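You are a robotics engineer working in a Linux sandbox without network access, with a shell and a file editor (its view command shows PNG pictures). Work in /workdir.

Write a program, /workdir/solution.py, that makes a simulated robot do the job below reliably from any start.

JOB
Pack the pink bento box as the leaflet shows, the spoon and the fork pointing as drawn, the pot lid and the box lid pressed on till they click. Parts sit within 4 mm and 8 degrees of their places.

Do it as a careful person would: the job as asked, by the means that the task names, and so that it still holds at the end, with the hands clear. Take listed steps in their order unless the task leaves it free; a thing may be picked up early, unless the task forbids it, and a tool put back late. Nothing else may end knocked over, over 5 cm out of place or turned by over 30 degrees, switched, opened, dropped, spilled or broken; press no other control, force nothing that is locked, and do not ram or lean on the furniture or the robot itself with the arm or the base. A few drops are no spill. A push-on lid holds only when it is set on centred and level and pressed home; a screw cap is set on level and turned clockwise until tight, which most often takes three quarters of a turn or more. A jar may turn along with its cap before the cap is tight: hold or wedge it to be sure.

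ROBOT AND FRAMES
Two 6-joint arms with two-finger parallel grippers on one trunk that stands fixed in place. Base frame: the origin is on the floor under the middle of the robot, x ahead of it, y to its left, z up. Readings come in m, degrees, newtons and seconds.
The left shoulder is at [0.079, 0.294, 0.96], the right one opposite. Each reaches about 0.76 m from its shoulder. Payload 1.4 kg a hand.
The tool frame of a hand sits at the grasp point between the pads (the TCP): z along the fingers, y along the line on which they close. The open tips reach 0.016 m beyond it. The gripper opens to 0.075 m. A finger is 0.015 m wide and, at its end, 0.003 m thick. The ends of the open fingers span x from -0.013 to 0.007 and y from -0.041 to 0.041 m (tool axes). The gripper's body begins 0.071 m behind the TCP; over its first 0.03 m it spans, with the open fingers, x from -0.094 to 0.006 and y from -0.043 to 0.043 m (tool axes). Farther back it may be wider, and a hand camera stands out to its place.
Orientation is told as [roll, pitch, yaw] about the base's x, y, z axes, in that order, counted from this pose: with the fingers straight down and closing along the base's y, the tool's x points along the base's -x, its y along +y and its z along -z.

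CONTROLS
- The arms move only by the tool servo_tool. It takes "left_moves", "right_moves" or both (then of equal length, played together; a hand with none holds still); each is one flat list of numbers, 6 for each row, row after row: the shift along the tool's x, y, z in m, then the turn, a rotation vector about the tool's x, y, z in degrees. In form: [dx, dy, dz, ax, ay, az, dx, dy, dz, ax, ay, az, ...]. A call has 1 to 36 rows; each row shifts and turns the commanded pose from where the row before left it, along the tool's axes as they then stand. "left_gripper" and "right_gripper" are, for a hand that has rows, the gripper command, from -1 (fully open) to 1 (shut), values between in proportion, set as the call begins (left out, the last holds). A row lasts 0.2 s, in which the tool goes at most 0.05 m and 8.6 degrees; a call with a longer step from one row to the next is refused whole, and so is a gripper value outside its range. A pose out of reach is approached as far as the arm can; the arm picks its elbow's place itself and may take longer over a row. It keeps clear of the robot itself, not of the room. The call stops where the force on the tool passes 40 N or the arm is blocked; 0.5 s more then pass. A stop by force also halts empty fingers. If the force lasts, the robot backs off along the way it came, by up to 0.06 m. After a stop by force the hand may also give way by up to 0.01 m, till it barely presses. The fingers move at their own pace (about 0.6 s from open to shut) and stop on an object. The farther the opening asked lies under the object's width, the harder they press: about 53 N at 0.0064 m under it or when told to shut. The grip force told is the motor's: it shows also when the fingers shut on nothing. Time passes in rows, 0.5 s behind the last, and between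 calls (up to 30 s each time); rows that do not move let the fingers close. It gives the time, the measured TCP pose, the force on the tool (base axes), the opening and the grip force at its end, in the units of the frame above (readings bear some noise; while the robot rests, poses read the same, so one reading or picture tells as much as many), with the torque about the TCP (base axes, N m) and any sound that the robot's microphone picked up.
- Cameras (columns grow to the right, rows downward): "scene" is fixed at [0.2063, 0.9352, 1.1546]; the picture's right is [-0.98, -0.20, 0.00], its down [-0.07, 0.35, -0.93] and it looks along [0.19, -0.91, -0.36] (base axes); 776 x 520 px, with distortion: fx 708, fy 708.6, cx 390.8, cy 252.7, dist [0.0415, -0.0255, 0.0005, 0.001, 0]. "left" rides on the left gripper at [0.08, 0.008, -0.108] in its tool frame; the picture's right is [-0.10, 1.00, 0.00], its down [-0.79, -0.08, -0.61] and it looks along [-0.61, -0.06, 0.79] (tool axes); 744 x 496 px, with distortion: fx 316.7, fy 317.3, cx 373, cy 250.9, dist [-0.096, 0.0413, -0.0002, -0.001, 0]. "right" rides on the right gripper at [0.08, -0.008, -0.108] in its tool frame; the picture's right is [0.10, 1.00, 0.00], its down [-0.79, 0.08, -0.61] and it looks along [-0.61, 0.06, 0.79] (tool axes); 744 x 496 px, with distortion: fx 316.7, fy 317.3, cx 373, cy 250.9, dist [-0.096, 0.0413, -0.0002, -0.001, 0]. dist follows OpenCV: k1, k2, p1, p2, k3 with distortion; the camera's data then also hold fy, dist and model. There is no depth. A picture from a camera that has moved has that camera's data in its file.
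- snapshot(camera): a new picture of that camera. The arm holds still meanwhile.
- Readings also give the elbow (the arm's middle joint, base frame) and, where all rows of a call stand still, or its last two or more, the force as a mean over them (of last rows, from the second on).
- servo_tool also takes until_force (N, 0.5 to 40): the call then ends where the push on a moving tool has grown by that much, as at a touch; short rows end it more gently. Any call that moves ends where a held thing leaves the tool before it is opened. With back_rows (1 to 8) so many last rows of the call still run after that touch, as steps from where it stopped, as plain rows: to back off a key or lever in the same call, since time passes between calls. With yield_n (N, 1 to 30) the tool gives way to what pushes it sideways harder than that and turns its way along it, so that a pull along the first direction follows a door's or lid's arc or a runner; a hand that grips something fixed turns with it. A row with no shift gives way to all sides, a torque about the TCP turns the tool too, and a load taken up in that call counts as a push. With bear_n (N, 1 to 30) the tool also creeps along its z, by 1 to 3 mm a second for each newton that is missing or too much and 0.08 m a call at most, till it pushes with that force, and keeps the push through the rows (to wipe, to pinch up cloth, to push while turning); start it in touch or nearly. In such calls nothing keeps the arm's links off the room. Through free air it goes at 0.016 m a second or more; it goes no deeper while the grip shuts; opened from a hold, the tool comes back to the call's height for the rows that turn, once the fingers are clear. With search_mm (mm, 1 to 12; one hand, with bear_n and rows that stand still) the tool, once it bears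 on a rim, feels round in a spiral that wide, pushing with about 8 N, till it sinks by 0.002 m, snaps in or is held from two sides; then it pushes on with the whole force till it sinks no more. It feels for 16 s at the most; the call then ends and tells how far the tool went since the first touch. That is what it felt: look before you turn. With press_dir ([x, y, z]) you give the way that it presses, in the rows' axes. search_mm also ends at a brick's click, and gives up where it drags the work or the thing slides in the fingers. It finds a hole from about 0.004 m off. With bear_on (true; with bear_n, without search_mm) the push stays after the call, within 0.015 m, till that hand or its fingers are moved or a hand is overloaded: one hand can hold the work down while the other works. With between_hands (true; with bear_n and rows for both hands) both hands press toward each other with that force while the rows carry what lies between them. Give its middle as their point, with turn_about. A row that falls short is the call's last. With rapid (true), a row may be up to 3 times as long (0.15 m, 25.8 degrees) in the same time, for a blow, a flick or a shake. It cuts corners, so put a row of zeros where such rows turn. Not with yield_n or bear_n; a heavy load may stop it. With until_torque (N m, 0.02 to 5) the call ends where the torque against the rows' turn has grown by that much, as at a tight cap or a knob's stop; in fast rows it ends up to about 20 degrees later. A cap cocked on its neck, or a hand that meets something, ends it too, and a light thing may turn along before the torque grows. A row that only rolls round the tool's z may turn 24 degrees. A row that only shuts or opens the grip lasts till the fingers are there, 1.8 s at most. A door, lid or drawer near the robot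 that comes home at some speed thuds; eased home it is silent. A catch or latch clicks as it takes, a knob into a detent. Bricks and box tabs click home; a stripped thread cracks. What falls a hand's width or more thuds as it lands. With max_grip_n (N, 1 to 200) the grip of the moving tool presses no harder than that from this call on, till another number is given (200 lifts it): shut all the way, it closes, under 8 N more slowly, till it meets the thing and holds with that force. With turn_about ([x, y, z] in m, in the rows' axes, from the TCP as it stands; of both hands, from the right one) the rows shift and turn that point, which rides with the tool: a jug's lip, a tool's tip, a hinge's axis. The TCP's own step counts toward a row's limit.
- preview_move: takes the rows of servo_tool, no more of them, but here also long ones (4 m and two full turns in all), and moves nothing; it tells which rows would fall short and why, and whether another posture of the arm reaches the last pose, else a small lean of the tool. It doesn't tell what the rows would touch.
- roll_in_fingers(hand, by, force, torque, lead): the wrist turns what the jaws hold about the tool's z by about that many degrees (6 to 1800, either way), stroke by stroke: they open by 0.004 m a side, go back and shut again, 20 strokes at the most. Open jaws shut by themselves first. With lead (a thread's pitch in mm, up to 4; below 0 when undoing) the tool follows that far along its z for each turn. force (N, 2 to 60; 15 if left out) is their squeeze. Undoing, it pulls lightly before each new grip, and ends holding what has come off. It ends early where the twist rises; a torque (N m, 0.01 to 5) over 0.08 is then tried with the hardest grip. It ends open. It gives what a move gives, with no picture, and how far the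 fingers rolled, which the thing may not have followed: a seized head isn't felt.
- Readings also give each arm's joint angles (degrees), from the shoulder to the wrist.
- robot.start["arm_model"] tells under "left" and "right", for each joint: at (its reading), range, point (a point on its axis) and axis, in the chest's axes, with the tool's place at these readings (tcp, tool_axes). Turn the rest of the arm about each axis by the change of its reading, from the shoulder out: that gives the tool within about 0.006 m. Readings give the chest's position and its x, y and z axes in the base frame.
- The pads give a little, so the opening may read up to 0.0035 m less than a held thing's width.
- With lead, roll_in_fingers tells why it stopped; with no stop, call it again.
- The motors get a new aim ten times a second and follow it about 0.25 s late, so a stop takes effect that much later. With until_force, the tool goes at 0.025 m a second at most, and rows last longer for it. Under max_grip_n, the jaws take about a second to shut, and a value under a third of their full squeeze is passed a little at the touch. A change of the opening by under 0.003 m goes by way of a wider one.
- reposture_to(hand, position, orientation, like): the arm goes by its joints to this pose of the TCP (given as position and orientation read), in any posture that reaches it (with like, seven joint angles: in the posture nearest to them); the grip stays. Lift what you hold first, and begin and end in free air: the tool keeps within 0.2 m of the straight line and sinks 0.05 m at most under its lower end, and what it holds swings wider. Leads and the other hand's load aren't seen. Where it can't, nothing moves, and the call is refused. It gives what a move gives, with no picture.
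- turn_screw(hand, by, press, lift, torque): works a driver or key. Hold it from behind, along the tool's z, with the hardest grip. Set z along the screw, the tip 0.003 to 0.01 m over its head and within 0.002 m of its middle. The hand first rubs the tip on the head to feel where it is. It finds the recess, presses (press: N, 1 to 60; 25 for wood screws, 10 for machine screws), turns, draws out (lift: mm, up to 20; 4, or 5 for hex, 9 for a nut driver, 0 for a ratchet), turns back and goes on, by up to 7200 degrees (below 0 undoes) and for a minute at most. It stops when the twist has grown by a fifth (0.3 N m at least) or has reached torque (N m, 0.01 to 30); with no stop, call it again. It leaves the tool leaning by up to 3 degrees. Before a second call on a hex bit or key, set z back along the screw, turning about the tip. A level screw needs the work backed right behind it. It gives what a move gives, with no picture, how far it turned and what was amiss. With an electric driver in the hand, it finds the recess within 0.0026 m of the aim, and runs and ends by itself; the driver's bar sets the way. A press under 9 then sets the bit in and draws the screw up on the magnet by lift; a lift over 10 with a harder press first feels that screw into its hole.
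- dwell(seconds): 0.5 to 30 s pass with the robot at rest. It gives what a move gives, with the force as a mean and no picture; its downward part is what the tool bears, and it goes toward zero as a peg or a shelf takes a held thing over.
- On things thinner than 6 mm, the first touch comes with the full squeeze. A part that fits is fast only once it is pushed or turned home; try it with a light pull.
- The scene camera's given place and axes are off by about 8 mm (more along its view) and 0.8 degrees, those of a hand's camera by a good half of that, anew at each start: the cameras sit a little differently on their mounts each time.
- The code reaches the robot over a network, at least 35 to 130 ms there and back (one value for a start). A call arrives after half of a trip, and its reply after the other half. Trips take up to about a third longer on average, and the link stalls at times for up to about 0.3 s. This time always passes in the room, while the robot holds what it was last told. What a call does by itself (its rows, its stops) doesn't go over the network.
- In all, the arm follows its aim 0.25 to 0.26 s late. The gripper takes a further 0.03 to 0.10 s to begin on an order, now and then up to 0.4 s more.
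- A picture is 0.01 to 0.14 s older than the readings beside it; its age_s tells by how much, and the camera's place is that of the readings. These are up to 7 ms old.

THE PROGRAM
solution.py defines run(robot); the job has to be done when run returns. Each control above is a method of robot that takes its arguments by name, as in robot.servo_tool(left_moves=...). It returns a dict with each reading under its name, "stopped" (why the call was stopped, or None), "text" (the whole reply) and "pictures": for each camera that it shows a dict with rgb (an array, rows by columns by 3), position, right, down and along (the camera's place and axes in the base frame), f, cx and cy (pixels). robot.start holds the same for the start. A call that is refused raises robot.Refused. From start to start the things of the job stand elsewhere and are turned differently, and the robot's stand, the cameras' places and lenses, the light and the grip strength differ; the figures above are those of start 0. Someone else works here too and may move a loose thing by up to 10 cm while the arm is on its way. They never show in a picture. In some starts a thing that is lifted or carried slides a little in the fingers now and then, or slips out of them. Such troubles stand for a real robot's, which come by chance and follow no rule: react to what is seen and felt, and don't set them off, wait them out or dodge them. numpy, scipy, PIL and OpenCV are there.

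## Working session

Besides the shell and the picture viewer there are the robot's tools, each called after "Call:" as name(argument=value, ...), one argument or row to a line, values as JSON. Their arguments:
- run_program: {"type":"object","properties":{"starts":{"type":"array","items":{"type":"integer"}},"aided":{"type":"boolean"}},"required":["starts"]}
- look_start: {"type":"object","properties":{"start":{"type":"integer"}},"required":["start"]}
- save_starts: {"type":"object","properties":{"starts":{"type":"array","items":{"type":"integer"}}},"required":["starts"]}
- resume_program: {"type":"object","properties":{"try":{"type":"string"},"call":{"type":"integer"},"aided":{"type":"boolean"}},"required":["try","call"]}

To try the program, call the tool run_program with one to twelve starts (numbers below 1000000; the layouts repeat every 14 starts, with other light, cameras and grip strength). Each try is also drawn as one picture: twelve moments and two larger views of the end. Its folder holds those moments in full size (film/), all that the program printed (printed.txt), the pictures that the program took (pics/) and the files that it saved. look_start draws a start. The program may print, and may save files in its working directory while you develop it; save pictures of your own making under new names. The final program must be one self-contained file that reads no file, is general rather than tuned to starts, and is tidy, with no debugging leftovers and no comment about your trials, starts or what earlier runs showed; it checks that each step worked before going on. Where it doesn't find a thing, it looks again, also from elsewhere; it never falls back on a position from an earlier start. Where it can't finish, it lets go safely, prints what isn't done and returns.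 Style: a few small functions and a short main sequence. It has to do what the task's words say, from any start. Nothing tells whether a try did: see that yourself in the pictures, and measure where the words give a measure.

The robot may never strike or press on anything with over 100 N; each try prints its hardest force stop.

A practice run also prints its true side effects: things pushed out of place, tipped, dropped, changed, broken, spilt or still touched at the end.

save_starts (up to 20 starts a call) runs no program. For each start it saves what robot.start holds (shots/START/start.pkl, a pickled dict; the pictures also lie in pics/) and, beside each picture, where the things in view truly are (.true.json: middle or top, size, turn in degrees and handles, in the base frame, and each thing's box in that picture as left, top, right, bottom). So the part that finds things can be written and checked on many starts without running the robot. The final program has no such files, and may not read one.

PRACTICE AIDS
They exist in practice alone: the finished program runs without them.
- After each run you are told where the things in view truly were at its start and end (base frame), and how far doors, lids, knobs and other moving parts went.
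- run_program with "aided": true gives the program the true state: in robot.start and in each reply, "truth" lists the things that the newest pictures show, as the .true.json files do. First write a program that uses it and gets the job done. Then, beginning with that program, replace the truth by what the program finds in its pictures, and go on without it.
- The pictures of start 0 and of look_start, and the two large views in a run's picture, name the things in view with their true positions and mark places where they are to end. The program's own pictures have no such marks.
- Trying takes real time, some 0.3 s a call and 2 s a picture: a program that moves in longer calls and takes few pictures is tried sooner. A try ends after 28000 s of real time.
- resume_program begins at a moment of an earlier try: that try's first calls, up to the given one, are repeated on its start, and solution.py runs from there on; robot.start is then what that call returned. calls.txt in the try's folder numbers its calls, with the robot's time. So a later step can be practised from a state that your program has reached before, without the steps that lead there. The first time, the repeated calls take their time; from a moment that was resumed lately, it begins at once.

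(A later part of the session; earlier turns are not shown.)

```bash
cd /workdir/tmp; ls; wc -l src/*; cat build.py; cat src/a_geom.py src/b_shapes.py
```

```text
a.txt
arms14.pkl
arms15.pkl
arms16.pkl
arms17.pkl
arms18.pkl
arms19.pkl
b.txt
base.py
base2.py
build.py
c1.py
c2.py
c3.py
c4.py
c5.py
cal.py
cal2.py
cal3.py
cal_a.pkl
cal_b.pkl
det14.pkl
det17.pkl
dev.py
e1.py
ed.py
exp.py
finger.pkl
finger.py
fit0.py
harness.py
i1.pkl
i2.pkl
kin.py
land_015.pkl
land_018.pkl
land_019_start16.pkl
land_019_start17.pkl
land_019_start19.pkl
leaf.pkl
leaf.py
leaf2.py
lst.py
m0.png
m1.png
m1.py
m2.png
m2.py
models.py
mont.py
obs.pkl
obs.py
q1.py
rep.py
src
src_old1
src_old2
st.py
t.py
t2.py
t3.py
t4.py
t5.py
t6.py
t7.py
t8.py
t9.py
tools.pkl
vis.py
x1.py
x2.py
x3.py
x4.py
x5.py
x6.py
x7.py
  124 src/a_geom.py
   50 src/b2_arm.py
   96 src/b_shapes.py
  182 src/c_vision.py
  153 src/d_arm.py
  103 src/e2_scene.py
   80 src/e_scene.py
  120 src/f_plan.py
  318 src/g_skills.py
  166 src/h_main.py
 1392 total
import sys,glob
src=''.join(open(f).read() for f in sorted(glob.glob('/workdir/tmp/src/[a-h]*_*.py')))
if len(sys.argv)>1:
    src+='\n\n'+open('/workdir/tmp/harness.py').read()+''.join(open('/workdir/tmp/'+f).read() for f in sys.argv[1:])
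compile(src,'solution.py','exec');open('/workdir/solution.py','w').write(src);print(len(src.splitlines()),'lines')
"""Packs the bento box as the leaflet shows.

Poses are 4x4 matrices and lengths are metres. A thing's frame lies in the middle of its
underside. Things are found by fitting their outlines to pictures of the hand cameras.
"""
from collections import namedtuple
from contextlib import suppress
from functools import cache
from itertools import islice, product

import cv2
import numpy as np
from numpy.linalg import inv, norm
from scipy.optimize import least_squares
from scipy.spatial import ConvexHull
from scipy.spatial.transform import Rotation

MM = 0.001
TABLE = 0.745
WORK_AREA = (0.17, 0.95, 0.7)  # nearest and farthest x, widest y
UP = np.array([0.0, 0.0, 1.0])
DOWNWARD = np.diag([-1.0, 1.0, -1.0, 1.0])


# ---------------------------------------------------------------- geometry

def frame(x=0.0, y=0.0, z=0.0, roll=0.0, pitch=0.0, yaw=0.0):
    pose = np.eye(4)
    pose[:3, :3] = Rotation.from_euler('xyz', [roll, pitch, yaw], degrees=True).as_matrix()
    pose[:3, 3] = x, y, z
    return pose


def motion(step):
    """The pose for a shift and a rotation vector."""
    pose = np.eye(4)
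    pose[:3, :3] = cv2.Rodrigues(np.array(step[3:], float))[0]
    pose[:3, 3] = step[:3]
    return pose


def step_of(pose):
    return np.r_[pose[:3, 3], Rotation.from_matrix(pose[:3, :3]).as_rotvec()]


def apply(pose, points):
    return np.asarray(points) @ pose[:3, :3].T + pose[:3, 3]


def unit(vectors):
    return vectors / (norm(vectors, axis=-1, keepdims=True) + 1e-12)


def wrap(degrees, period=360):
    return (degrees + period / 2) % period - period / 2


def yaw_of(pose):
    return np.degrees(np.arctan2(pose[1, 0] - pose[0, 1], pose[0, 0] + pose[1, 1]))


def slant(pose):
    return np.degrees(np.arccos(np.clip(pose[2, 2], -1, 1)))


def levelled(pose):
    return frame(*pose[:3, 3], yaw=yaw_of(pose))


def pointing(x, y, z, yaw, tilt=0.0, lean=0.0):
    """A tool pose: the fingers point down, tilted ahead and leaning to the left."""
    return frame(x, y, z, yaw=yaw) @ frame(roll=lean) @ frame(pitch=-tilt) @ DOWNWARD


def angles_of(tool):
    """Yaw, tilt and lean of a tool pose."""
    yaw, lean, pitch = Rotation.from_matrix((tool @ DOWNWARD)[:3, :3]).as_euler('ZXY', degrees=True)
    return np.array([yaw, -pitch, lean])


def raised(pose, height):
    return frame(z=height) @ pose


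def ring(length, width, radius, z, x=0.0, y=0.0, steps=10):
    """A level rounded rectangle, anticlockwise; given in mm."""
    angle = np.radians(np.arange(4)[:, None] * 90 + np.linspace(0, 90, steps if radius else 1))
    corner = np.array([[1, 1], [-1, 1], [-1, -1], [1, -1]]) * [length / 2 - radius, width / 2 - radius]
    xy = corner[:, None] + radius * np.stack([np.cos(angle), np.sin(angle)], -1) + [x, y]
    return np.c_[xy.reshape(-1, 2), np.full(angle.size, z)] * MM


def disc(diameter, z):
    return ring(diameter, diameter, diameter / 2, z)


def solid(corners):
    """The 22 planes, repeated as needed, that bound a convex body with few faces."""
    return np.resize(np.unique(ConvexHull(corners).equations.round(6), axis=0), (22, 4))


def block(length, width, radius, low, high, x=0.0, y=0.0):
    return solid(np.vstack([ring(length, width, radius, z, x, y, steps=5) for z in (low, high)]))


def walls(length, width, radius, thickness, height):
    rings = [ring(length - 2 * cut, width - 2 * cut, radius - cut, z, steps=3) for cut in (0, thickness) for z in (0, height)]
    return [solid(np.vstack([r[[i - 1, i]] for r in rings])) for i in range(12) if norm(rings[0][i] - rings[0][i - 1]) > MM]


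def gap(solids, points):
    """About how far each point lies outside the nearest of the solids."""
    return (points @ solids[..., :3].reshape(-1, 3).T + solids[..., 3].ravel()).reshape(
        *points.shape[:-1], *solids.shape[:2]).max(-1).min(-1)


def blocked(solids, eye, points):
    """Whether a solid stands between the eye and each point."""
    start = solids @ np.r_[eye, 1]
    end = np.tensordot(np.c_[points + 4 * MM * unit(eye - points), np.ones(len(points))], solids, (1, 2))
    cross = start / (start - end + 1e-12)
    enter = np.where(start > 0, np.where(end > 0, 9, cross), 0).max(2)
    leave = np.where((start <= 0) & (end > 0), cross, 1).min(2)
    return (enter < leave).any(1)


# ---------------------------------------------------------------- the things

ANY = (-999, 999)
COLOURS = {  # ranges of hue (degrees), saturation and value
    'pink': ((-45, 12), (0.14, 9), (0.15, 9)),
    'teal': ((60, 196), (0.15, 9), (0.12, 9)),
    'blue': ((170, 250), (0.18, 9), (0.08, 9)),
    'green': ((52, 190), (0.3, 9), (0.07, 9)),
    'yellow': ((33, 64), (0.58, 9), (0.12, 9)),
    'lemon': ((37, 64), (0.62, 9), (0.12, 9)),
    'orange': ((17, 35), (0.68, 9), (0.2, 9)),
    'red': ((-30, 20), (0.62, 9), (0.12, 9)),
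    'wood': ((16, 42), (0.2, 0.65), (0.3, 9)),
    'cream': (ANY, (-9, 0.4), (0.2, 9)),
    'white': (ANY, (-9, 0.3), (0.22, 9)),
    'dark': (ANY, ANY, (-9, 0.32)),
    'black': (ANY, ANY, (-9, 0.2)),
}
WOOD = np.array([1.0, 0.797, 0.58])

# An edge is the 'outline' of a convex body, a given 'border' of a coloured patch,
# or the 'rim' or 'inner' edge of the top of a wall.
Edge = namedtuple('Edge', 'kind colour corners')
# size and corner radius in mm; period: the turn in degrees after which it looks the same
Kind = namedtuple('Kind', 'size corner period colours edges')


def body(colour, *rings):
    return Edge('outline', colour, np.vstack(rings))


def prism(colour, length, width, radius, low, high, x=0.0, bevel=0.0):
    return body(colour, *[ring(length - 2 * cut, width - 2 * cut, radius - cut, z, x) for cut, z in
                          ((bevel, low), (0, low + bevel), (0, high - bevel), (bevel, high))])


def handle(colour):
    return prism(colour, 86, 14, 7, 0, 11.6, x=18.3, bevel=1.5)


SHEET = frame(x=-0.1255, roll=63) @ frame(y=0.1485)  # the leaflet's face, from under its last drawing
KINDS = {
    'box': Kind((176, 116, 58), 18, 180, ['pink'], [
        body('pink', ring(173, 113, 16.5, 0), ring(176, 116, 18, 1.5), ring(176, 116, 18, 58)),
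        Edge('rim', 'pink', ring(176, 116, 18, 58)), Edge('inner', 'pink', ring(170, 110, 15, 58))]),
    'long divider': Kind((109, 11, 36), 0, 180, ['white'], [prism('white', 109, 3, 0, 0, 36)]),
    'short divider': Kind((82, 3, 36), 0, 180, ['teal'], [prism('teal', 82, 3, 0, 0, 36)]),
    'roll': Kind((34, 34, 28), 17, 0, ['black', 'white'], [
        prism('black', 33.8, 33.8, 16.9, 0, 28, bevel=0.5), Edge('border', 'white', disc(30.8, 28))]),
    'pot': Kind((32, 32, 21), 16, 0, ['white', 'black'], [
        prism('white', 32, 32, 16, 0, 21, bevel=0.6), Edge('inner', 'white', disc(26, 21))]),
    'cup': Kind((44, 44, 22), 22, 0, ['lemon'], [
        body('lemon', disc(35.5, 0), disc(43.5, 22)), Edge('inner', 'lemon', disc(39.5, 22))]),
    'pot lid': Kind((34, 34, 16), 17, 0, ['green'], [
        body('green', disc(24, 0), disc(34, 6), disc(34, 13.5), disc(30, 15.5))]),
    'tomato': Kind((27, 27, 24), 13.5, 0, ['red'], [
        body('red', *[disc(27 * np.cos(a), 12 + 12.5 * np.sin(a)) for a in np.radians(np.arange(-75, 76, 15))])]),
    'deck': Kind((168, 108, 17), 14, 180, ['cream'], [body('cream', ring(168, 108, 14, 3))]),
    'fork': Kind((122, 22, 12), 7, 360, ['orange'], [handle('orange'), prism('orange', 37, 22, 0, 4.5, 8, x=-42.5)]),
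    'spoon': Kind((123, 26, 12), 7, 360, ['blue'], [
        handle('blue'), body('blue', disc(25.5, 7.5) * [1.45, 1, 1] - [43 * MM, 0, 0])]),
    'lid': Kind((185, 125, 27), 22, 180, ['teal'], [
        body('teal', ring(184, 124, 22, 0), ring(184, 124, 22, 8.5), ring(176, 116, 18, 12.5)),
        body('white', ring(52, 16, 8, 12.5), ring(52, 16, 8, 25.3), ring(49, 13, 6.5, 26.8))]),
    'blue tray': Kind((260, 300, 14), 17, 180, ['blue'], [prism('blue', 260, 300, 17, 0, 13, bevel=1.5)]),
    'yellow tray': Kind((260, 300, 12), 17, 180, ['yellow'], [prism('yellow', 260, 300, 17, 0, 11.5, bevel=1.5)]),
    'leaflet': Kind((101, 32, 72), 0, 360, ['teal'], [body('teal', apply(SHEET, ring(101, 69.5, 12, 0, 125.5, -102)))]),
}
SOLIDS = {name: [block(*kind.size[:2], kind.corner, 0, kind.size[2])] for name, kind in KINDS.items()} | {
    'box': walls(176, 116, 18, 3, 58),
    'long divider': [block(109, 3, 0, 0, 36), block(8, 11, 0, 0, 36)],
    'cup': walls(44, 44, 22, 2, 22),
    'deck': [block(168, 108, 14, 0, 3), block(44, 6, 0, 0, 17),
             *[block(4, 3, 0, 0, 9, x, y) for x, y in product((-16, 16), (-39.5, -20.5, 20.5, 39.5))]],
    'fork': [block(86, 14, 7, 0, 12, x=18.3), block(37, 22, 0, 0, 8, x=-42.5)],
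    'spoon': [block(86, 14, 7, 0, 12, x=18.3), block(37, 26, 12, 0, 8, x=-43)],
    'lid': [block(184, 124, 22, 0, 12.5), block(52, 16, 8, 0, 27)],
    'blue tray': walls(260, 300, 17, 5, 13),
    'yellow tray': walls(260, 300, 17, 5, 12),
    'leaflet': [block(420, 297, 0, -120, 0) @ inv(SHEET)],
}


class Thing:
    def __init__(self, name, pose):
        self.name, self.kind, self.pose = name, KINDS[name], pose

    def solids(self):
        return np.array(SOLIDS[self.name]) @ inv(self.pose)

    def corners(self):
        if self.name == 'leaflet':
            return apply(self.pose @ SHEET, ring(430, 300, 0, 0))
        return apply(self.pose, np.vstack([edge.corners for edge in self.kind.edges]))
```

```bash
cd /workdir/tmp; cat src/b2_arm.py src/c_vision.py
```

```text
# ---------------------------------------------------------------- the arms' build

SHOULDER_AHEAD, UPPER_ARM, FOREARM, WRIST_LINK = 0.02, 0.264, 0.2523, 0.0742
WRIST_IN_TOOL = np.array([-0.044, 0.0, -0.1665])
JOINT_RANGES = np.array([[-26, 175], [16, 158], [-72, 99.5], [-85, 85], [-113, 113]])  # rise, bend, wrist, swing, roll
OPEN = 0.075
# Slices through one finger in tool axes and mm: z, x from and to, thickness at these two
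FINGER = [(16, -5.4, 6.8, 2.5, 2.8), (-11, -29, 7, 5, 7.4), (-35, -50, 7.2, 12, 17.2), (-48, -88, 7.3, 16, 22.5),
          (-58, -88, 7.4, 27, 27)]
PALM = [((-95, 7), (-45, 45), (-100, -58)), ((-100, -15), (-32, 32), (-200, -100)), ((70, 102), (-22, 22), (-130, -100))]
Posture = namedtuple('Posture', 'slack bend points axes')


def posture(base, tool):
    """At a tool pose: the degrees left to a joint limit, the elbow's bend, and the joints' points and axes."""
    wrist = apply(tool, WRIST_IN_TOOL)
    out = unit((wrist - base) * [1, 1, 0])
    side = np.array([-out[1], out[0], 0])
    swing = tool[:3, 2] @ side
    link = unit(tool[:3, 2] - swing * side)
    shoulder, knuckle = base + SHOULDER_AHEAD * out, wrist - WRIST_LINK * link
    span = knuckle - shoulder
    cosine = (span @ span - UPPER_ARM ** 2 - FOREARM ** 2) / (2 * UPPER_ARM * FOREARM)
    bend = np.arccos(np.clip(cosine, -1, 1))
    rise = np.arctan2(span[2], span @ out) + np.arctan2(FOREARM * np.sin(bend), UPPER_ARM + FOREARM * np.cos(bend))
    elbow = shoulder + UPPER_ARM * (np.cos(rise) * out + np.sin(rise) * UP)
    hinge = np.cross(link, side)
    angles = np.degrees([rise, bend, rise - bend - np.arctan2(link[2], link @ out), np.arcsin(swing),
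                         np.arctan2(hinge @ tool[:3, 1], -hinge @ tool[:3, 0])])
    slack = min((angles - JOINT_RANGES[:, 0]).min(), (JOINT_RANGES[:, 1] - angles).min())
    return Posture(slack, angles[1], np.array([base, shoulder, elbow, knuckle, wrist, wrist]),
                   np.array([UP, side, side, side, hinge, tool[:3, 2]]))


def hand_parts(opening):
    """The eight corners of each convex part of a hand, in tool axes."""
    slices = [np.array([(back, 0, z), (back, thin, z), (front, 0, z), (front, thick, z)]) * MM + [0, opening / 2, 0]
              for z, back, front, thin, thick in FINGER]
    fingers = [np.vstack(pair) * [1, side, 1] for pair in zip(slices, slices[1:]) for side in (1, -1)]
    return fingers + [np.array(list(product(*spans)))[[0, 2, 4, 6, 1, 3, 5, 7]] * MM for spans in PALM]


@cache
def hand_points(opening):
    """Points along the edges of a hand's parts, closest together near the fingertips."""
    ends = [(0, 4), (1, 5), (2, 6), (3, 7), (0, 2), (1, 3), (4, 6), (5, 7)]
    return np.vstack([np.linspace(part[a], part[b], 14 if i < 4 and a % 2 and a + 4 == b else 5)
                      for i, part in enumerate(hand_parts(opening)) for a, b in ends])


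# ---------------------------------------------------------------- vision

Fit = namedtuple('Fit', 'pose score seen covariance')


def doubt(across, height, slanting, turning):
    """The covariance of a pose that may be off by so many mm and degrees."""
    return np.diag(np.r_[np.array([across, across, height]) * MM, np.radians([slanting, slanting, turning])] ** 2)


def tint(rgb, colour):
    """How well each pixel has the named colour, from 0 to 1."""
    hsv = cv2.cvtColor(np.clip(rgb / 255, 0, 1).astype('f4'), cv2.COLOR_RGB2HSV)
    values = (hsv[..., 0] + 60) % 360 - 60, hsv[..., 1], hsv[..., 2]
    result = 1
    for value, (low, high), soft in zip(values, COLOURS[colour], (4, 0.08, 0.06)):
        result = result * np.clip(np.minimum(value - low, high - value) / soft + 0.5, 0, 1)
    return result


class View:
    """A picture of a hand camera, with the camera's pose and the pixels that are hidden."""

    def __init__(self, picture, pose, gains=1):
        self.rgb = (picture['rgb'] * gains).astype('f4')
        self.focal = np.array([picture['f'], picture['fy']])
        self.centre = np.array([picture['cx'], picture['cy']])
        self.dist = np.array(picture['dist'], float)
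        self.pose = pose
        self.free = np.zeros(self.rgb.shape[:2], 'u1')
        self.free[4:-4, 4:-4] = 1
        self.blockers = np.zeros((0, 22, 4))
        self.layers = {}

    def layer(self, colour):
        if colour not in self.layers:
            self.layers[colour] = tint(self.rgb, colour)
        return self.layers[colour]

    def project(self, points):
        local = apply(inv(self.pose), points)
        xy = local[..., :2] / np.maximum(local[..., 2:], 1e-3)
        x, y = xy[..., 0], xy[..., 1]
        k1, k2, p1, p2, _ = self.dist
        r2 = np.minimum(x * x + y * y, 4)
        shear = 2 * np.clip(x * y, -2, 2)
        bent = xy * (1 + k1 * r2 + k2 * r2 * r2)[..., None] + np.stack(
            [p1 * shear + p2 * (r2 + 2 * np.minimum(x * x, 4)), p2 * shear + p1 * (r2 + 2 * np.minimum(y * y, 4))], -1)
        return np.clip(bent * self.focal + self.centre, -5000, 5000)

    def read(self, layer, pixels):
        column, row = np.moveaxis(np.rint(pixels).astype(int), -1, 0)
        return layer[np.clip(row, 0, layer.shape[0] - 1), np.clip(column, 0, layer.shape[1] - 1)]

    def sees(self, points, others=()):
        inside = (abs(self.project(points) - self.centre) < self.centre - 12).all(1)
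        return inside & ~blocked(np.concatenate([self.blockers, *others]), self.pose[:3, 3], points)

    def hide(self, corners):
        """Leaves what this convex body covers out of searches."""
        hull = cv2.convexHull(self.project(outline(corners, self.pose[:3, 3])[0]).astype('i4'))
        cv2.fillConvexPoly(self.free, hull, 0)
        cv2.polylines(self.free, [hull], True, 0, 7)


def trace(corners, eye, most=300):
    """Points along a closed line, evenly spaced as seen from the eye, and its direction there."""
    edges = np.roll(corners, -1, 0) - corners
    sight = unit(corners - eye)
    length = norm(np.roll(sight, -1, 0) - sight, axis=1) + 1e-9
    end = np.cumsum(length)
    count = int(np.clip(end[-1] / 0.008, 32, most))
    at = (np.arange(count) + 0.5) * end[-1] / count
    i = np.searchsorted(end, at)
    return corners[i] + edges[i] * (1 - (end[i] - at) / length[i])[:, None], unit(edges[i])


def outline(corners, eye, most=300):
    """The silhouette of a convex body, anticlockwise as seen from the eye."""
    ahead = unit(unit(corners - eye).mean(0))
    side = unit(np.cross(ahead, [0.31, 0.17, 0.93]))
    local = (corners - eye) @ np.c_[side, np.cross(side, ahead), ahead]
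    flat = local[:, :2] / np.maximum(local[:, 2:], 1e-3)
    return trace(corners[cv2.convexHull(flat.astype('f4'), returnPoints=False).ravel()], eye, most)


def edge_marks(view, pose, edge, reach, others):
    """Scans across one edge of a model. Gives its points, their normals, and the marks on each scan."""
    eye = (inv(pose) @ view.pose)[:3, 3]
    points, along = (outline if edge.kind == 'outline' else trace)(edge.corners, eye)
    if edge.kind == 'rim':
        facing = (np.cross(along, UP) * unit(eye - points)).sum(1) > 0.12
        points, along = points[facing], along[facing]
    pixels = view.project(apply(pose, points))
    tangent = unit(view.project(apply(pose, points + 1e-4 * along)) - pixels)
    shown = view.sees(apply(pose, points), others)
    points, pixels, tangent = points[shown], pixels[shown], tangent[shown]
    normal = tangent[:, ::-1] * [-1, 1]
    offset = np.arange(-reach - 2.5, reach + 2.6, 0.5)
    if not len(points):
        return points, normal, *np.zeros((2, 0, len(offset) - 10)), shown
    scan = pixels[:, None] + normal[:, None] * offset[:, None]
    rgb = sum(cv2.remap(view.rgb, (scan + k * tangent[:, None]).astype('f4'), None, cv2.INTER_CUBIC,
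                        borderMode=cv2.BORDER_REPLICATE) for k in (-1, 0, 1)) / 3
    member = tint(rgb, edge.colour)
    inside, outside = member[:, 1:-9], member[:, 9:-1]
    light = (np.maximum(rgb, 0) / 255) ** 2.2
    change = (light[:, 2:] - light[:, :-2])[:, 3:-3]
    if edge.kind in ('outline', 'border'):
        steep, plausible = norm(change, axis=2), inside * (1 - 0.97 * outside)
    elif edge.kind == 'rim':
        steep, plausible = np.maximum(-change.sum(2), 0) / 1.7, 0.7 * inside * outside
    else:
        steep, plausible = norm(change, axis=2), 0.7 * outside
    before, peak, after = steep[:, :-2], steep[:, 1:-1], steep[:, 2:]
    faint = 0.055 * (abs(rgb).max(2)[:, 5:-5] / 255 + 0.17) ** 2.2
    weight = plausible * (peak >= before) * (peak > after) * peak ** 2 / (peak ** 2 + faint ** 2)
    place = offset[5:-5] + 0.25 * np.clip((before - after) / np.minimum(before - 2 * peak + after, -1e-9), -1, 1)
    weight *= view.read(view.free, scan[:, 5:-5]) >= view.read(view.free, pixels)[:, None]
    return points, normal, place + (pixels * normal).sum(1)[:, None], weight, shown


def fit(view, edges, guess, covariance, reach=12, others=()):
    """Refines a pose till the model's edges lie on the picture's.

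    The covariance is that of the guess, along and about its own axes; others are solids in the way.
    """
    prior = inv(covariance)
    pose = guess
    for span in [s for s in (48, 24, 24, 12, 12, 6, 3, 2) if s <= reach]:
        marks = [edge_marks(view, pose, e, span, others) for e in edges if span < 12 or e.kind in ('outline', 'border')]
        points, normal, place, weight, shown = map(np.concatenate, zip(*marks))
        if len(points) < 8:
            return Fit(guess, 0.0, 0.0, covariance)
        for blur in span * np.array([0.6, 0.45, 0.35, 0.3]):
            across = [(view.project(apply(pose, points + 1e-5 * d)) * normal).sum(1) for d in np.eye(4, 3, -1)]
            slope = (np.array(across[1:]) - across[0]).T / 1e-5
            jacobian = np.c_[slope, np.cross(points, slope)]
            miss = place - across[0][:, None]
            match = weight * np.exp(-0.5 * (miss / blur) ** 2)
            share = match / (match.sum(1, keepdims=True) + 0.1) / (0.8 + 0.5 * blur) ** 2
            information = jacobian.T @ (jacobian * share.sum(1, keepdims=True)) + prior
            pull = jacobian.T @ (share * miss).sum(1) - prior @ step_of(inv(guess) @ pose)
            pose = pose @ motion(np.linalg.solve(information, pull))
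    score = np.minimum((weight * np.exp(-0.5 * miss ** 2)).max(1) / 0.6, 1).mean()
    return Fit(pose, score, shown.mean(), inv(information))


def candidates(view, kind, centre, radius):
    """Upright poses near the centre where the thing's colour fills its footprint, the best first."""
    bodies = [edge.corners for edge in kind.edges if edge.colour == kind.colours[0] and edge.kind == 'outline']
    step = np.clip(kind.size[0] / 30, 2.5, 8) * MM
    half = int(kind.size[0] * 0.75 * MM / step) + 4
    radius += half * step
    x = np.arange(max(centre[0] - radius, WORK_AREA[0]), min(centre[0] + radius, WORK_AREA[1]), step)
    y = np.arange(max(centre[1] - radius, -WORK_AREA[2]), min(centre[1] + radius, WORK_AREA[2]), step)
    grid = np.stack(np.meshgrid(x, y, [centre[2]]), -1)[:, :, 0]
    layer = np.max([view.layer(colour) for colour in kind.colours], 0)
    filled = shown = 1
    for height in (bodies[0][:, 2].min() + 4 * MM, bodies[0][:, 2].max() - 4 * MM):
        pixels = view.project(grid + UP * height).astype('f4')
        filled = np.minimum(filled, cv2.remap(layer, pixels, None, cv2.INTER_LINEAR))
        shown = np.minimum(shown, cv2.remap(view.free, pixels, None, cv2.INTER_NEAREST))
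    signed = ((2 * filled - 1) * shown).astype('f4')
    yaws, scores = np.arange(0, kind.period or 1, 6), []
    for yaw in yaws:
        shape = np.zeros((2 * half + 1,) * 2, 'u1')
        for corners in bodies:
            cells = apply(frame(yaw=yaw), corners)[:, :2] / step + half
            cv2.fillConvexPoly(shape, cv2.convexHull(np.rint(16 * cells).astype('i4')), 1, shift=4)
        inside = (shape - cv2.erode(shape, None, iterations=3)).astype('f4')
        outside = (cv2.dilate(shape, None, iterations=3) - cv2.dilate(shape, None)).astype('f4')
        scores.append(cv2.filter2D(signed, -1, inside / inside.sum() - outside / outside.sum(),
                                   borderType=cv2.BORDER_CONSTANT) / 2)
    scores = np.array(scores) * (norm(grid - centre, axis=2) < radius - half * step)
    while scores.max() > 0.25:
        turn, row, column = np.unravel_index(scores.argmax(), scores.shape)
        yield frame(*grid[row, column], yaw=yaws[turn])
        near = norm(grid - grid[row, column], axis=2) < max(0.02, kind.size[0] * MM / 3)
        scores[(abs(wrap(yaws - yaws[turn])) < (90 if kind.period == 360 else 999))[:, None, None] & near] = 0
```

```bash
cd /workdir/tmp; cat src/d_arm.py src/e_scene.py
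```

```text
# ---------------------------------------------------------------- an arm

TRAVEL_HEIGHT = TABLE + 0.135
FRICTION = np.radians([0.12, 0.78, 0.4, 0.4, 0.3, 0.35])  # how far a moving joint trails its command
STIFFNESS = np.array([80, 80, 80, 10, 10, 10])  # N m a radian
SAG = 0.05  # radians that the shoulder gives for each metre of reach
Shot = namedtuple('Shot', 'arm picture hands')  # hands: each arm's read pose and opening


class Trouble(Exception):
    """A step did not work."""


class Arm:
    """One arm with its camera. Poses are true ones, unless they are called read."""

    def __init__(self, robot, name, state):
        self.robot, self.name, self.state = robot, name, state
        self.side = 1 if name == 'left' else -1
        self.base = np.array([0.06, 0.3 * self.side, 0.96])
        along, right = unit(np.array([[-0.609, -0.06 * self.side, 0.791], [-0.0977 * self.side, 0.9952, 0]]))
        self.mount = frame(0.08, 0.008 * self.side, -0.108)
        self.mount[:3, :3] = Rotation.from_matrix(np.c_[right, np.cross(along, right), along]).as_matrix()
        self.errors = np.r_[np.zeros(9), SAG]  # of the joints' readings, a shift, and the sag
        self.trail = np.zeros(6)  # how far the joints are behind their commands
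        self.gains = np.ones(3)
        self.other = None

    def reading(self, what):
        return self.state[f'{self.name}_{what}']

    @property
    def read_pose(self):
        return frame(*self.reading('position'), *self.reading('orientation')) @ DOWNWARD

    @property
    def pose(self):
        return self.corrected(self.read_pose)

    @property
    def opening(self):
        return self.reading('gripper_width')

    def leverage(self, read):
        """How each of the errors shifts and turns the tool."""
        *_, points, axes = posture(self.base, read)
        joints = np.r_[np.cross(axes, read[:3, 3] - points).T, axes.T]
        return np.c_[joints, np.eye(6, 3), joints[:, 1] * (norm((points[3] - points[1])[:2]) - 0.25)]

    def corrected(self, read, change=None):
        change = self.leverage(read) @ self.errors if change is None else change
        pose = motion(change) @ read
        pose[:3, 3] = read[:3, 3] + change[:3]
        return pose

    def aim(self, pose):
        """What the readings tell when the tool is truly at the pose."""
        read = pose
        for _ in range(3):
            read = self.corrected(pose, -self.leverage(read) @ self.errors)
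        return read

    def posture(self, pose):
        return posture(self.base, self.corrected(pose, -self.leverage(pose) @ self.errors))

    def drawn_in(self, pose):
        """The pose, moved toward the shoulder till the arm reaches it with ease."""
        inward = frame(*unit((self.base - pose[:3, 3]) * [1, 1, 0]) * 0.005)
        for steps in range(50):
            nearer = np.linalg.matrix_power(inward, steps) @ pose
            if self.posture(nearer).slack > 5:
                return nearer
        return pose

    def send(self, rows, opening=None, **options):
        if opening is not None:
            options[f'{self.name}_gripper'] = float(np.clip(1 - 2 * opening / OPEN, -1, 1))
        for first in range(0, len(rows), 36):
            moves = np.ravel(rows[first:first + 36]).tolist()
            self.state.update(self.robot.servo_tool(**{f'{self.name}_moves': moves}, **options))
            if self.state['stopped']:
                return False
        return True

    def joint_step(self, start, end):
        change = np.r_[(end - start)[:3, 3], step_of(end @ inv(start))[3:]]
        return np.linalg.lstsq(self.leverage(start)[:, :6], change, 1e-3)[0]

    def command(self, read):
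        """What to command for the joints to come to rest at a pose."""
        return self.corrected(read, self.leverage(read)[:, :6] @ self.trail)

    def follow(self, *poses, stride=0.045, touching=False, push=0, **options):
        """Moves in straight lines, allowing for the joints' friction; tells whether nothing stopped it.

        Where it may be touching something, a miss is not taken for a drift. It ends pushing down by so many N.
        """
        reached = self.read_pose
        commands = [self.command(reached)]
        for goal in map(self.aim, poses):
            load = -push * self.leverage(goal)[2, :6] / STIFFNESS
            self.trail = FRICTION * np.clip((self.joint_step(reached, goal) + load) / (0.3 * FRICTION), -1, 1)
            commands += [self.command(reached)] * (len(poses) == 1)
            self.trail += load
            commands.append(self.command(goal))
            reached = goal
        rows = []
        for start, end in zip(commands, commands[1:]):
            step = step_of(inv(start) @ end)
            count = int(max(norm(step[:3]) / stride, np.degrees(norm(step[3:])) / 8)) + 1
            rows += [np.r_[step[:3] @ motion(step * i / count)[:3, :3], np.degrees(step[3:])] / count for i in range(count)]
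        done = self.send(rows, **options)
        miss = self.joint_step(self.read_pose, reached)
        self.trail = done * (self.trail + (miss if touching or push else 0.4 * np.clip(miss, -FRICTION, FRICTION)))
        return done

    def polar(self, pose):
        x, y, _ = pose[:3, 3] - self.base
        return np.r_[np.hypot(x, y), np.arctan2(y, x), pose[2, 3], angles_of(pose)]

    def travel(self, *goals, **options):
        """Goes up, round the shoulder above all things, and down through the goals."""
        start, end = self.polar(self.pose), self.polar(goals[0])
        above = [np.r_[p[:2], max(p[2], TRAVEL_HEIGHT), p[3:]] for p in (start, end)]
        if abs(start[1] - end[1]) > 0.15:
            above[1:1] = [np.r_[min(p[0], 0.5), p[1:]] for p in above]
        way = [p for a, b in zip(above, above[1:])
               for p in np.linspace(a, b, int((abs(b - a) / [0.04, 0.08, 0.04, 7, 7, 7]).max()) + 2)[:-1]]
        way = [pointing(self.base[0] + r * np.cos(a), self.base[1] + r * np.sin(a), *rest) for r, a, *rest in way + above[-1:]]
        return self.follow(*map(self.drawn_in, way), *goals, **options)

    def park(self):
        rest = pointing(0.25, 0.33 * self.side, 1.0, 0, 10)
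        if norm(step_of(inv(rest) @ self.pose)) > 0.05:
            self.travel(rest, opening=OPEN)

    def shoot(self):
        picture = self.robot.snapshot(camera=self.name)['pictures'][self.name]
        return Shot(self, picture, {arm: (arm.read_pose, arm.opening) for arm in (self, self.other)})

    def view(self, shot=None):
        """A new picture, or the given one, with both hands marked as being in the way."""
        shot = shot or self.shoot()
        tools = {arm: arm.corrected(read) for arm, (read, _) in shot.hands.items()}
        view = View(shot.picture, tools[self] @ self.mount, self.gains)
        parts = [apply(tools[arm], part) for arm, (_, opening) in shot.hands.items() for part in hand_parts(opening)]
        parts = [part for part in parts if apply(inv(view.pose), part)[:, 2].min() > 0.01]
        view.blockers = np.array([solid(part) for part in parts])
        for part in parts:
            view.hide(part)
        return view


# ---------------------------------------------------------------- calibration

# Where the left hand looks from (x, y, z, yaw, tilt); the right hand mirrors it
SURVEY = [(0.27, 0.36, 1.02, 10, 0), (0.45, 0.36, 1.03, 8, 20), (0.43, 0.17, 1.03, -25, 20),
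          (0.58, 0.2, 0.93, -70, 20), (0.46, 0.08, 0.9, -55, 10), (0.39, 0.25, 1.0, -75, 10), (0.28, 0.15, 1.02, -35, 3)]
SECOND_SURVEY = [(0.33, 0.48, 0.95, 15, 10), (0.52, 0.48, 0.93, -10, 20), (0.54, 0.3, 0.92, 10, 20), (0.36, 0.25, 0.93, 0, 5),
                 (0.53, 0.12, 0.92, -10, 20), (0.26, 0.1, 0.93, -20, 0)]
FINGER_OUTLINE = np.array([(7.25, 21.2, -45), (6.95, 7.44, -11.2), (6.8, 2.76, 16), (6.8, 0, 16), (-5.4, 0, 16),
                           (-31.1, 0.9, -14)]) * MM + [0, OPEN / 2, 0]
LANDMARKS = ['box', 'deck', 'lid', 'blue tray', 'yellow tray']
MIDDLE = np.array([0.5, 0.0, TABLE + 2 * MM])


def calibrate_camera(arm, shots):
    """Finds how the camera sits from the outlines of the open fingers, and its colour cast from the table."""
    picture = dict(shots[0].picture, rgb=np.mean([shot.picture['rgb'] for shot in shots], 0))
    edges = [Edge('border', 'dark', apply(inv(arm.mount), (FINGER_OUTLINE * [1, side, 1])[::side])) for side in (1, -1)]
    view = View(picture, np.eye(4), 150 / np.median(picture['rgb'].max(2)))
    fits = [fit(view, edges, frame(x, y), doubt(5, 5, 0.3, 0.3)) for x, y in product((-0.006, 0, 0.006), repeat=2)]
    arm.mount = arm.mount @ inv(max(fits, key=lambda f: f.score).pose)
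    view = arm.view(shots[0])
    table = np.array(list(product(np.arange(0.33, 0.7, 0.005), np.arange(-0.3, 0.55, 0.005) * arm.side, [TABLE])))
    colours = view.read(view.rgb, view.project(table[view.sees(table)]))
    colours = colours[tint(colours[None], 'wood')[0] > 0.5]
    gains = WOOD / np.median(colours / colours[:, :1], 0)
    arm.gains = gains / gains.max()


def quality(found):
    return found.score * min(found.seen / 0.8, 1)


def sightings(view, name, covariance, centre=MIDDLE, radius=0.7, most=3):
    kind = KINDS[name]
    return [fit(view, kind.edges, guess, covariance, 12 if kind.size[0] > 100 else 6)
            for guess in islice(candidates(view, kind, centre, radius), most)]


Sighting = namedtuple('Sighting', 'name pose arm read leverage relative weight')


def landmarks(shots):
    """For each large thing, the good fits that agree with each other."""
    seen = {}
    for shot in shots:
        arm, view, read = shot.arm, shot.arm.view(shot), shot.hands[shot.arm][0]
        for name in LANDMARKS:
            best = max(sightings(view, name, doubt(20, 15, 4, 8), most=2), key=quality, default=None)
            if best and quality(best) > 0.68 and best.seen > 0.6:
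                weight = np.linalg.cholesky(inv(4 * best.covariance + doubt(1, 1, 0.25, 0.25))).T
                seen.setdefault(name, []).append(
                    Sighting(name, best.pose, arm, read, arm.leverage(read), inv(arm.corrected(read)) @ best.pose, weight))
    return {name: max(([b for b in group if norm((a.pose - b.pose)[:2, 3]) < 0.06
                        and abs(wrap(yaw_of(a.pose) - yaw_of(b.pose), 180)) < 12] for a in group), key=len)
            for name, group in seen.items()}


def calibrate_arms(arms, shots):
    """Finds the joints' errors with which the large things lie level and alike in all pictures."""
    seen = landmarks(shots)

    def misfit(values):
        errors, misses = dict(zip(arms, values[:20].reshape(2, 10))), []
        for name, (x, y, turn) in zip(seen, values[20:].reshape(-1, 3)):
            pose = frame(x, y, TABLE + 4 * MM * (name in ('deck', 'lid')), yaw=np.degrees(turn))
            for _, _, arm, read, leverage, relative, weight in seen[name]:
                miss = inv(arm.corrected(read, leverage @ errors[arm]) @ relative) @ pose
                misses.append(weight @ step_of(miss if miss[0, 0] > 0 else miss @ frame(yaw=180)))
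        misses = np.concatenate(misses)
        priors = [np.r_[error[:6] / np.radians([0.5, 0.5, 0.7, 4, 3, 3]), resting[arm] @ error / (2.5 * MM), 3 * error[9] / SAG - 3]
                  for arm, error in errors.items()]
        return np.concatenate([misses / (1 + (misses / 2) ** 2) ** 0.3, *priors])

    resting = {arm: arm.leverage(pointing(0.3, arm.base[1], 0.97, 0))[:3] for arm in arms}
    places = [np.r_[group[0].pose[:2, 3], np.radians(yaw_of(group[0].pose))] for group in seen.values()]
    values = least_squares(misfit, np.concatenate([arm.errors for arm in arms] + places), x_scale=0.01, max_nfev=25).x
    for arm, errors in zip(arms, values[:20].reshape(2, 10)):
        arm.errors = errors
```

```bash
cd /workdir/tmp; cat src/e2_scene.py src/f_plan.py
```

```text
# ---------------------------------------------------------------- the scene

SEARCH_ORDER = ['leaflet', 'blue tray', 'yellow tray', 'box', 'lid', 'deck', 'roll', 'tomato', 'cup', 'short divider',
                'pot lid', 'fork', 'spoon', 'pot', 'long divider']
FAR_AWAY = block(1, 1, 0, 0, 1)[None]


def bear_side(view, box, others):
    """Evidence that the bear, which is yellower than the box, is on the wall toward -y."""
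    evidence = 0
    for turn in (0, 180):
        wall = box.pose @ frame(yaw=turn) @ frame(y=-0.058, z=0.028)
        eye = (inv(wall) @ view.pose)[:3, 3]
        spots = apply(wall, [(x + dx, 0, dz) for x in (0, -0.03, 0.03) for dx, dz in product((-0.004, 0, 0.004), repeat=2)])
        if -eye[1] > 0.15 * norm(eye) and view.sees(spots, [others]).all():
            red, green, blue = view.read(view.rgb, view.project(spots)).reshape(3, 9, 3).mean(1).T
            hue = 60 * (green - blue) / np.maximum(red - np.minimum(green, blue), 1)
            evidence += (-1 if turn else 1) * -eye[1] / norm(eye) ** 2 * np.clip(hue[0] - hue[1:].mean() - 6, -6, 6)
    return evidence


class Scene:
    """The arms, and the things as they were last seen."""

    def __init__(self, robot):
        state = dict(robot.start)
        self.arms = left, right = [Arm(robot, name, state) for name in ('left', 'right')]
        left.other, right.other = right, left
        self.things = []

    def named(self, name):
        return [thing for thing in self.things if thing.name == name]

    @property
    def box(self):
        return self.named('box')[0]

    @property
    def busy(self):
        """The arm that worked last, for the other one is parked higher."""
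        return min(self.arms, key=lambda arm: arm.pose[2, 3])

    def solids(self, near, within, *but):
        """The solids of the things about a point."""
        return np.concatenate([FAR_AWAY] + [
            thing.solids() for thing in self.things if thing not in but and
            (thing.name == 'leaflet' or norm(thing.pose[:2, 3] - near[:2]) < within + thing.kind.size[0] * 0.8 * MM)])

    def vacant(self, pose, *but):
        trays = self.named('blue tray') + self.named('yellow tray')
        return gap(self.solids(pose[:3, 3], 0.1, *trays, *but), pose[None, :3, 3] + 3 * MM * UP)[0] > 4 * MM

    def standing(self, pose):
        """The pose set upright on the table or on a tray."""
        on_tray = any((abs((inv(tray.pose) @ pose)[:2, 3]) < [0.13, 0.15]).all()
                      for tray in self.named('blue tray') + self.named('yellow tray'))
        return frame(*pose[:2, 3], TABLE + 4 * MM * on_tray, yaw=yaw_of(pose))

    def tour(self, poses):
        shots = []
        for arm in self.arms:
            arm.other.park()
            for x, y, z, yaw, tilt in poses:
                arm.travel(pointing(x, y * arm.side, z, yaw * arm.side, tilt), opening=OPEN)
                shots.append(arm.shoot())
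            arm.park()
        return shots

    def missing(self, name):
        return (4 if name == 'roll' else 1) - len(self.named(name))

    def gather(self, views, name):
        """Adds the things of a kind that are still missing and that the pictures agree on."""
        missing = self.missing(name)
        found = [(quality(f) ** 4 / norm(f.pose[:3, 3] - view.pose[:3, 3]) ** 2, f) for view in views if missing
                 for f in sightings(view, name, doubt(10, 3, 0.7, 6), most=missing + 2) if quality(f) > 0.5]

        def support(pose):
            return [(weight, f.pose) for weight, f in found if norm(f.pose[:2, 3] - pose[:2, 3]) < 0.018
                    and abs(wrap(yaw_of(f.pose) - yaw_of(pose), KINDS[name].period or 1)) < 20]

        for _, best in sorted(found, key=lambda item: -item[0] - sum(weight for weight, _ in support(item[1].pose))):
            if missing and quality(best) > 0.6 and ('tray' in name or self.vacant(best.pose)):
                weights, poses = zip(*support(best.pose))
                pose = frame(*np.average(poses, 0, weights)[:3, 3], yaw=yaw_of(best.pose))
                self.things.append(Thing(name, self.standing(pose)))
                missing -= 1

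    def take_stock(self, shots):
        views = [shot.arm.view(shot) for shot in shots]
        for name in SEARCH_ORDER:
            self.gather(views, name)
            for thing, view in product(self.named(name), views):
                if name in ('leaflet', 'box', 'lid', 'deck', 'roll'):
                    view.hide(thing.corners())
        return views

    def orient_box(self, views):
        box = self.box
        if sum(bear_side(view, box, self.solids(box.pose[:3, 3], 0.2, box)) for view in views) < 0:
            box.pose = box.pose @ frame(yaw=180)


# ---------------------------------------------------------------- planning

HOVER = 0.06
LET_GO = 6  # mm by which the fingers open to let go
# How a thing is held: width in mm, grip in N, how far the closing fingers may twist and tip it,
# and spots for the fingertips in its frame (x, y, z in mm, heading)
Hold = namedtuple('Hold', 'width force twist tip spots')
HOLDS = {
    'box': Hold(3, 40, 0, 0, [(0, 56.5, 43, 0), (0, -56.5, 43, 0), (86.5, 0, 43, 90), (-86.5, 0, 43, 90)]),
    'long divider': Hold(3, 40, 50, 7, [(-27, 0, 22, 0)]),
    'short divider': Hold(3, 40, 30, 7, [(0, 0, 22, 0)]),
    'roll': Hold(34, 10, 0, 6, [(0, 0, 17, 0)]),
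    'pot': Hold(32, 15, 0, 0, [(0, 0, 8, 0)]),
    'cup': Hold(43.5, 10, 0, 0, [(0, 0, 11, 0)]),
    'pot lid': Hold(34, 20, 0, 0, [(0, 0, 4, 0)]),
    'tomato': Hold(27, 8, 0, 0, [(0, 0, 7, 0)]),
    'deck': Hold(6, 40, 0, 7, [(0, 0, 5, 0)]),
    'fork': Hold(14, 25, 30, 7, [(0, 0, 2.5, 0)]),
    'spoon': Hold(14, 25, 30, 7, [(0, 0, 2.5, 0)]),
    'lid': Hold(16, 40, 10, 7, [(0, 0, 14.5, 0)]),
}
# A way to hold a thing that is at a given pose: the tool goes to pose @ turn @ grasp
Way = namedtuple('Way', 'cost arm grasp turn opening')
Move = namedtuple('Move', 'cost pick place')


def cost_of(option):
    return option.cost


def grasps(name):
    """Tool poses in the thing's frame, each with its spot and its cost."""
    for (x, y, z, heading), back, tilt in product(HOLDS[name].spots, (0, 180), range(0, 61, 5)):
        if KINDS[name].period or not back:
            height = z + 4 * np.cos(np.radians(tilt)) + 6.8 * np.sin(np.radians(tilt))
            spot = frame(yaw=back) @ frame(x * MM, y * MM, height * MM)
            yield spot @ pointing(0, 0, 0, heading, tilt) @ frame(z=-0.012), spot, ((tilt - 18) / 25) ** 2


def turns(name, picking):
    """The turns of a thing that do no harm, each with its cost and the hand's opening, the cheapest first."""
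    hold, period = HOLDS[name], KINDS[name].period
    tips = {0, hold.tip, -hold.tip}
    if not period:
        options = [(abs(roll) / 6, frame(z=hold.width * MM / 2 * np.radians(abs(roll)), roll=roll, yaw=yaw), 0)
                   for yaw, roll in product(range(0, 360, 10), tips)]
    elif picking:
        options = [(4 * (yaw / (hold.twist + 1)) ** 2 + abs(yaw) / 10 + abs(roll) / 4, frame(roll=roll, yaw=yaw), abs(yaw) * 0.6)
                   for yaw, roll in product(range(-hold.twist, hold.twist + 1, 10), tips)]
    else:
        options = [(0, frame(yaw=yaw), 0) for yaw in range(0, 360, 360 if name == 'box' else period)]
    margins = ((0, 22), (2, 8)) if picking else ((0, LET_GO),)
    return sorted(((cost + extra, turn, min((hold.width + wider + margin) * MM, OPEN))
                   for (cost, turn, wider), (extra, margin) in product(options, margins)), key=lambda item: item[0])


def strain(arm, tool, points, solids, care):
    """How awkward a tool pose is: near the joints' limits, near other things, or unsteady with a straight arm."""
    slack, bend, *_ = arm.posture(tool)
    if slack < 2 or arm.posture(raised(tool, HOVER)).slack < 0:
        return np.inf
    hand = apply(tool, points)
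    room = min(gap(solids, hand).min(), hand[points[:, 2] < -0.04, 2].min() - TABLE - 4 * MM) / MM
    return ((max(20 - slack, 0) / 9) ** 2 + 2 / slack + care * (max(80 - bend, 0) / 25) ** 2
            + (max(8 - room, 0) / 4) ** 2 + 3 * max(-room, 0))


def ways(scene, thing, pose, picking):
    """For each arm and grasp, the best way to pick the thing up from the pose, or to set it down there."""
    solids, options, result = scene.solids(pose[:3, 3], 0.2, thing), turns(thing.name, picking), []
    for arm, (grasp, spot, cost) in product(scene.arms, grasps(thing.name)):
        best = Way(np.inf, arm, grasp, None, None)
        for extra, turn, opening in options:
            if cost + extra + 0.05 >= best.cost:
                break
            turn = spot @ turn @ inv(spot) if picking else turn
            total = cost + extra + strain(arm, pose @ turn @ grasp, hand_points(opening), solids, 0.2 if picking else 1)
            best = min(best, Way(total, arm, grasp, turn, opening), key=cost_of)
        result.append(best)
    return result


def best_move(picks, places):
    return min((Move(pick.cost + place.cost, pick, place) for pick, place in zip(picks, places)), key=cost_of)


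def free_pose(scene, thing, yaws, wanted, ignored=()):
    """An upright pose on the table or on a tray, with room about it, near the wanted place and the first yaw."""
    step = 5 * MM
    grid = np.stack(np.meshgrid(np.arange(0.18, 0.7, step), np.arange(-0.55, 0.55, step), [TABLE + 9 * MM]), -1)[:, :, 0]
    table = ConvexHull(np.vstack([other.corners()[:, :2] for other in scene.things if other.name != 'leaflet'])).equations
    room = np.minimum(np.array([gap(scene.solids(MIDDLE, 1, thing, *ignored), row) for row in grid[:, None].reshape(10, -1, 3)]).reshape(
        grid.shape[:2]), 0.02 - (grid[..., :2] @ table[:, :2].T + table[:, 2]).max(2)).astype('f4')
    costs = []
    for yaw in yaws:
        shape = np.zeros((51, 51), 'u1')
        cells = apply(frame(yaw=yaw), ring(*thing.kind.size[:2], thing.kind.corner, 0))[:, :2] / step + 25
        cv2.fillConvexPoly(shape, np.rint(cells).astype('i4'), 1)
        least = cv2.erode(room, shape, borderValue=0)
        costs.append(norm(grid[..., :2] - wanted, axis=2) + abs(yaw - yaws[0]) * MM - 3 * np.minimum(least, 0.035) + (least < 6 * MM))
    turn, row, column = np.unravel_index(np.argmin(costs), np.shape(costs))
    return scene.standing(frame(*grid[row, column], yaw=yaws[turn]))


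def plan(scene, thing, goal):
    """The move to the goal, or to a stop on the way where the thing can be taken anew; and that stop."""
    picks, places = ways(scene, thing, thing.pose, True), ways(scene, thing, goal, False)
    best, stop = best_move(picks, places), None
    total = best.cost
    for y, yaw in product((0.15, -0.15, 0), range(0, thing.kind.period or 1, 45)):
        if total > min(picks, key=cost_of).cost + min(places, key=cost_of).cost + 5:
            pose = free_pose(scene, thing, [yaw], (0.41, y))
            first = best_move(picks, ways(scene, thing, pose, False))
            if first.cost + 4 < total:
                cost = first.cost + best_move(ways(scene, thing, pose, True), places).cost + 4
                if cost < total:
                    best, stop, total = first, pose, cost
    return best, stop
```

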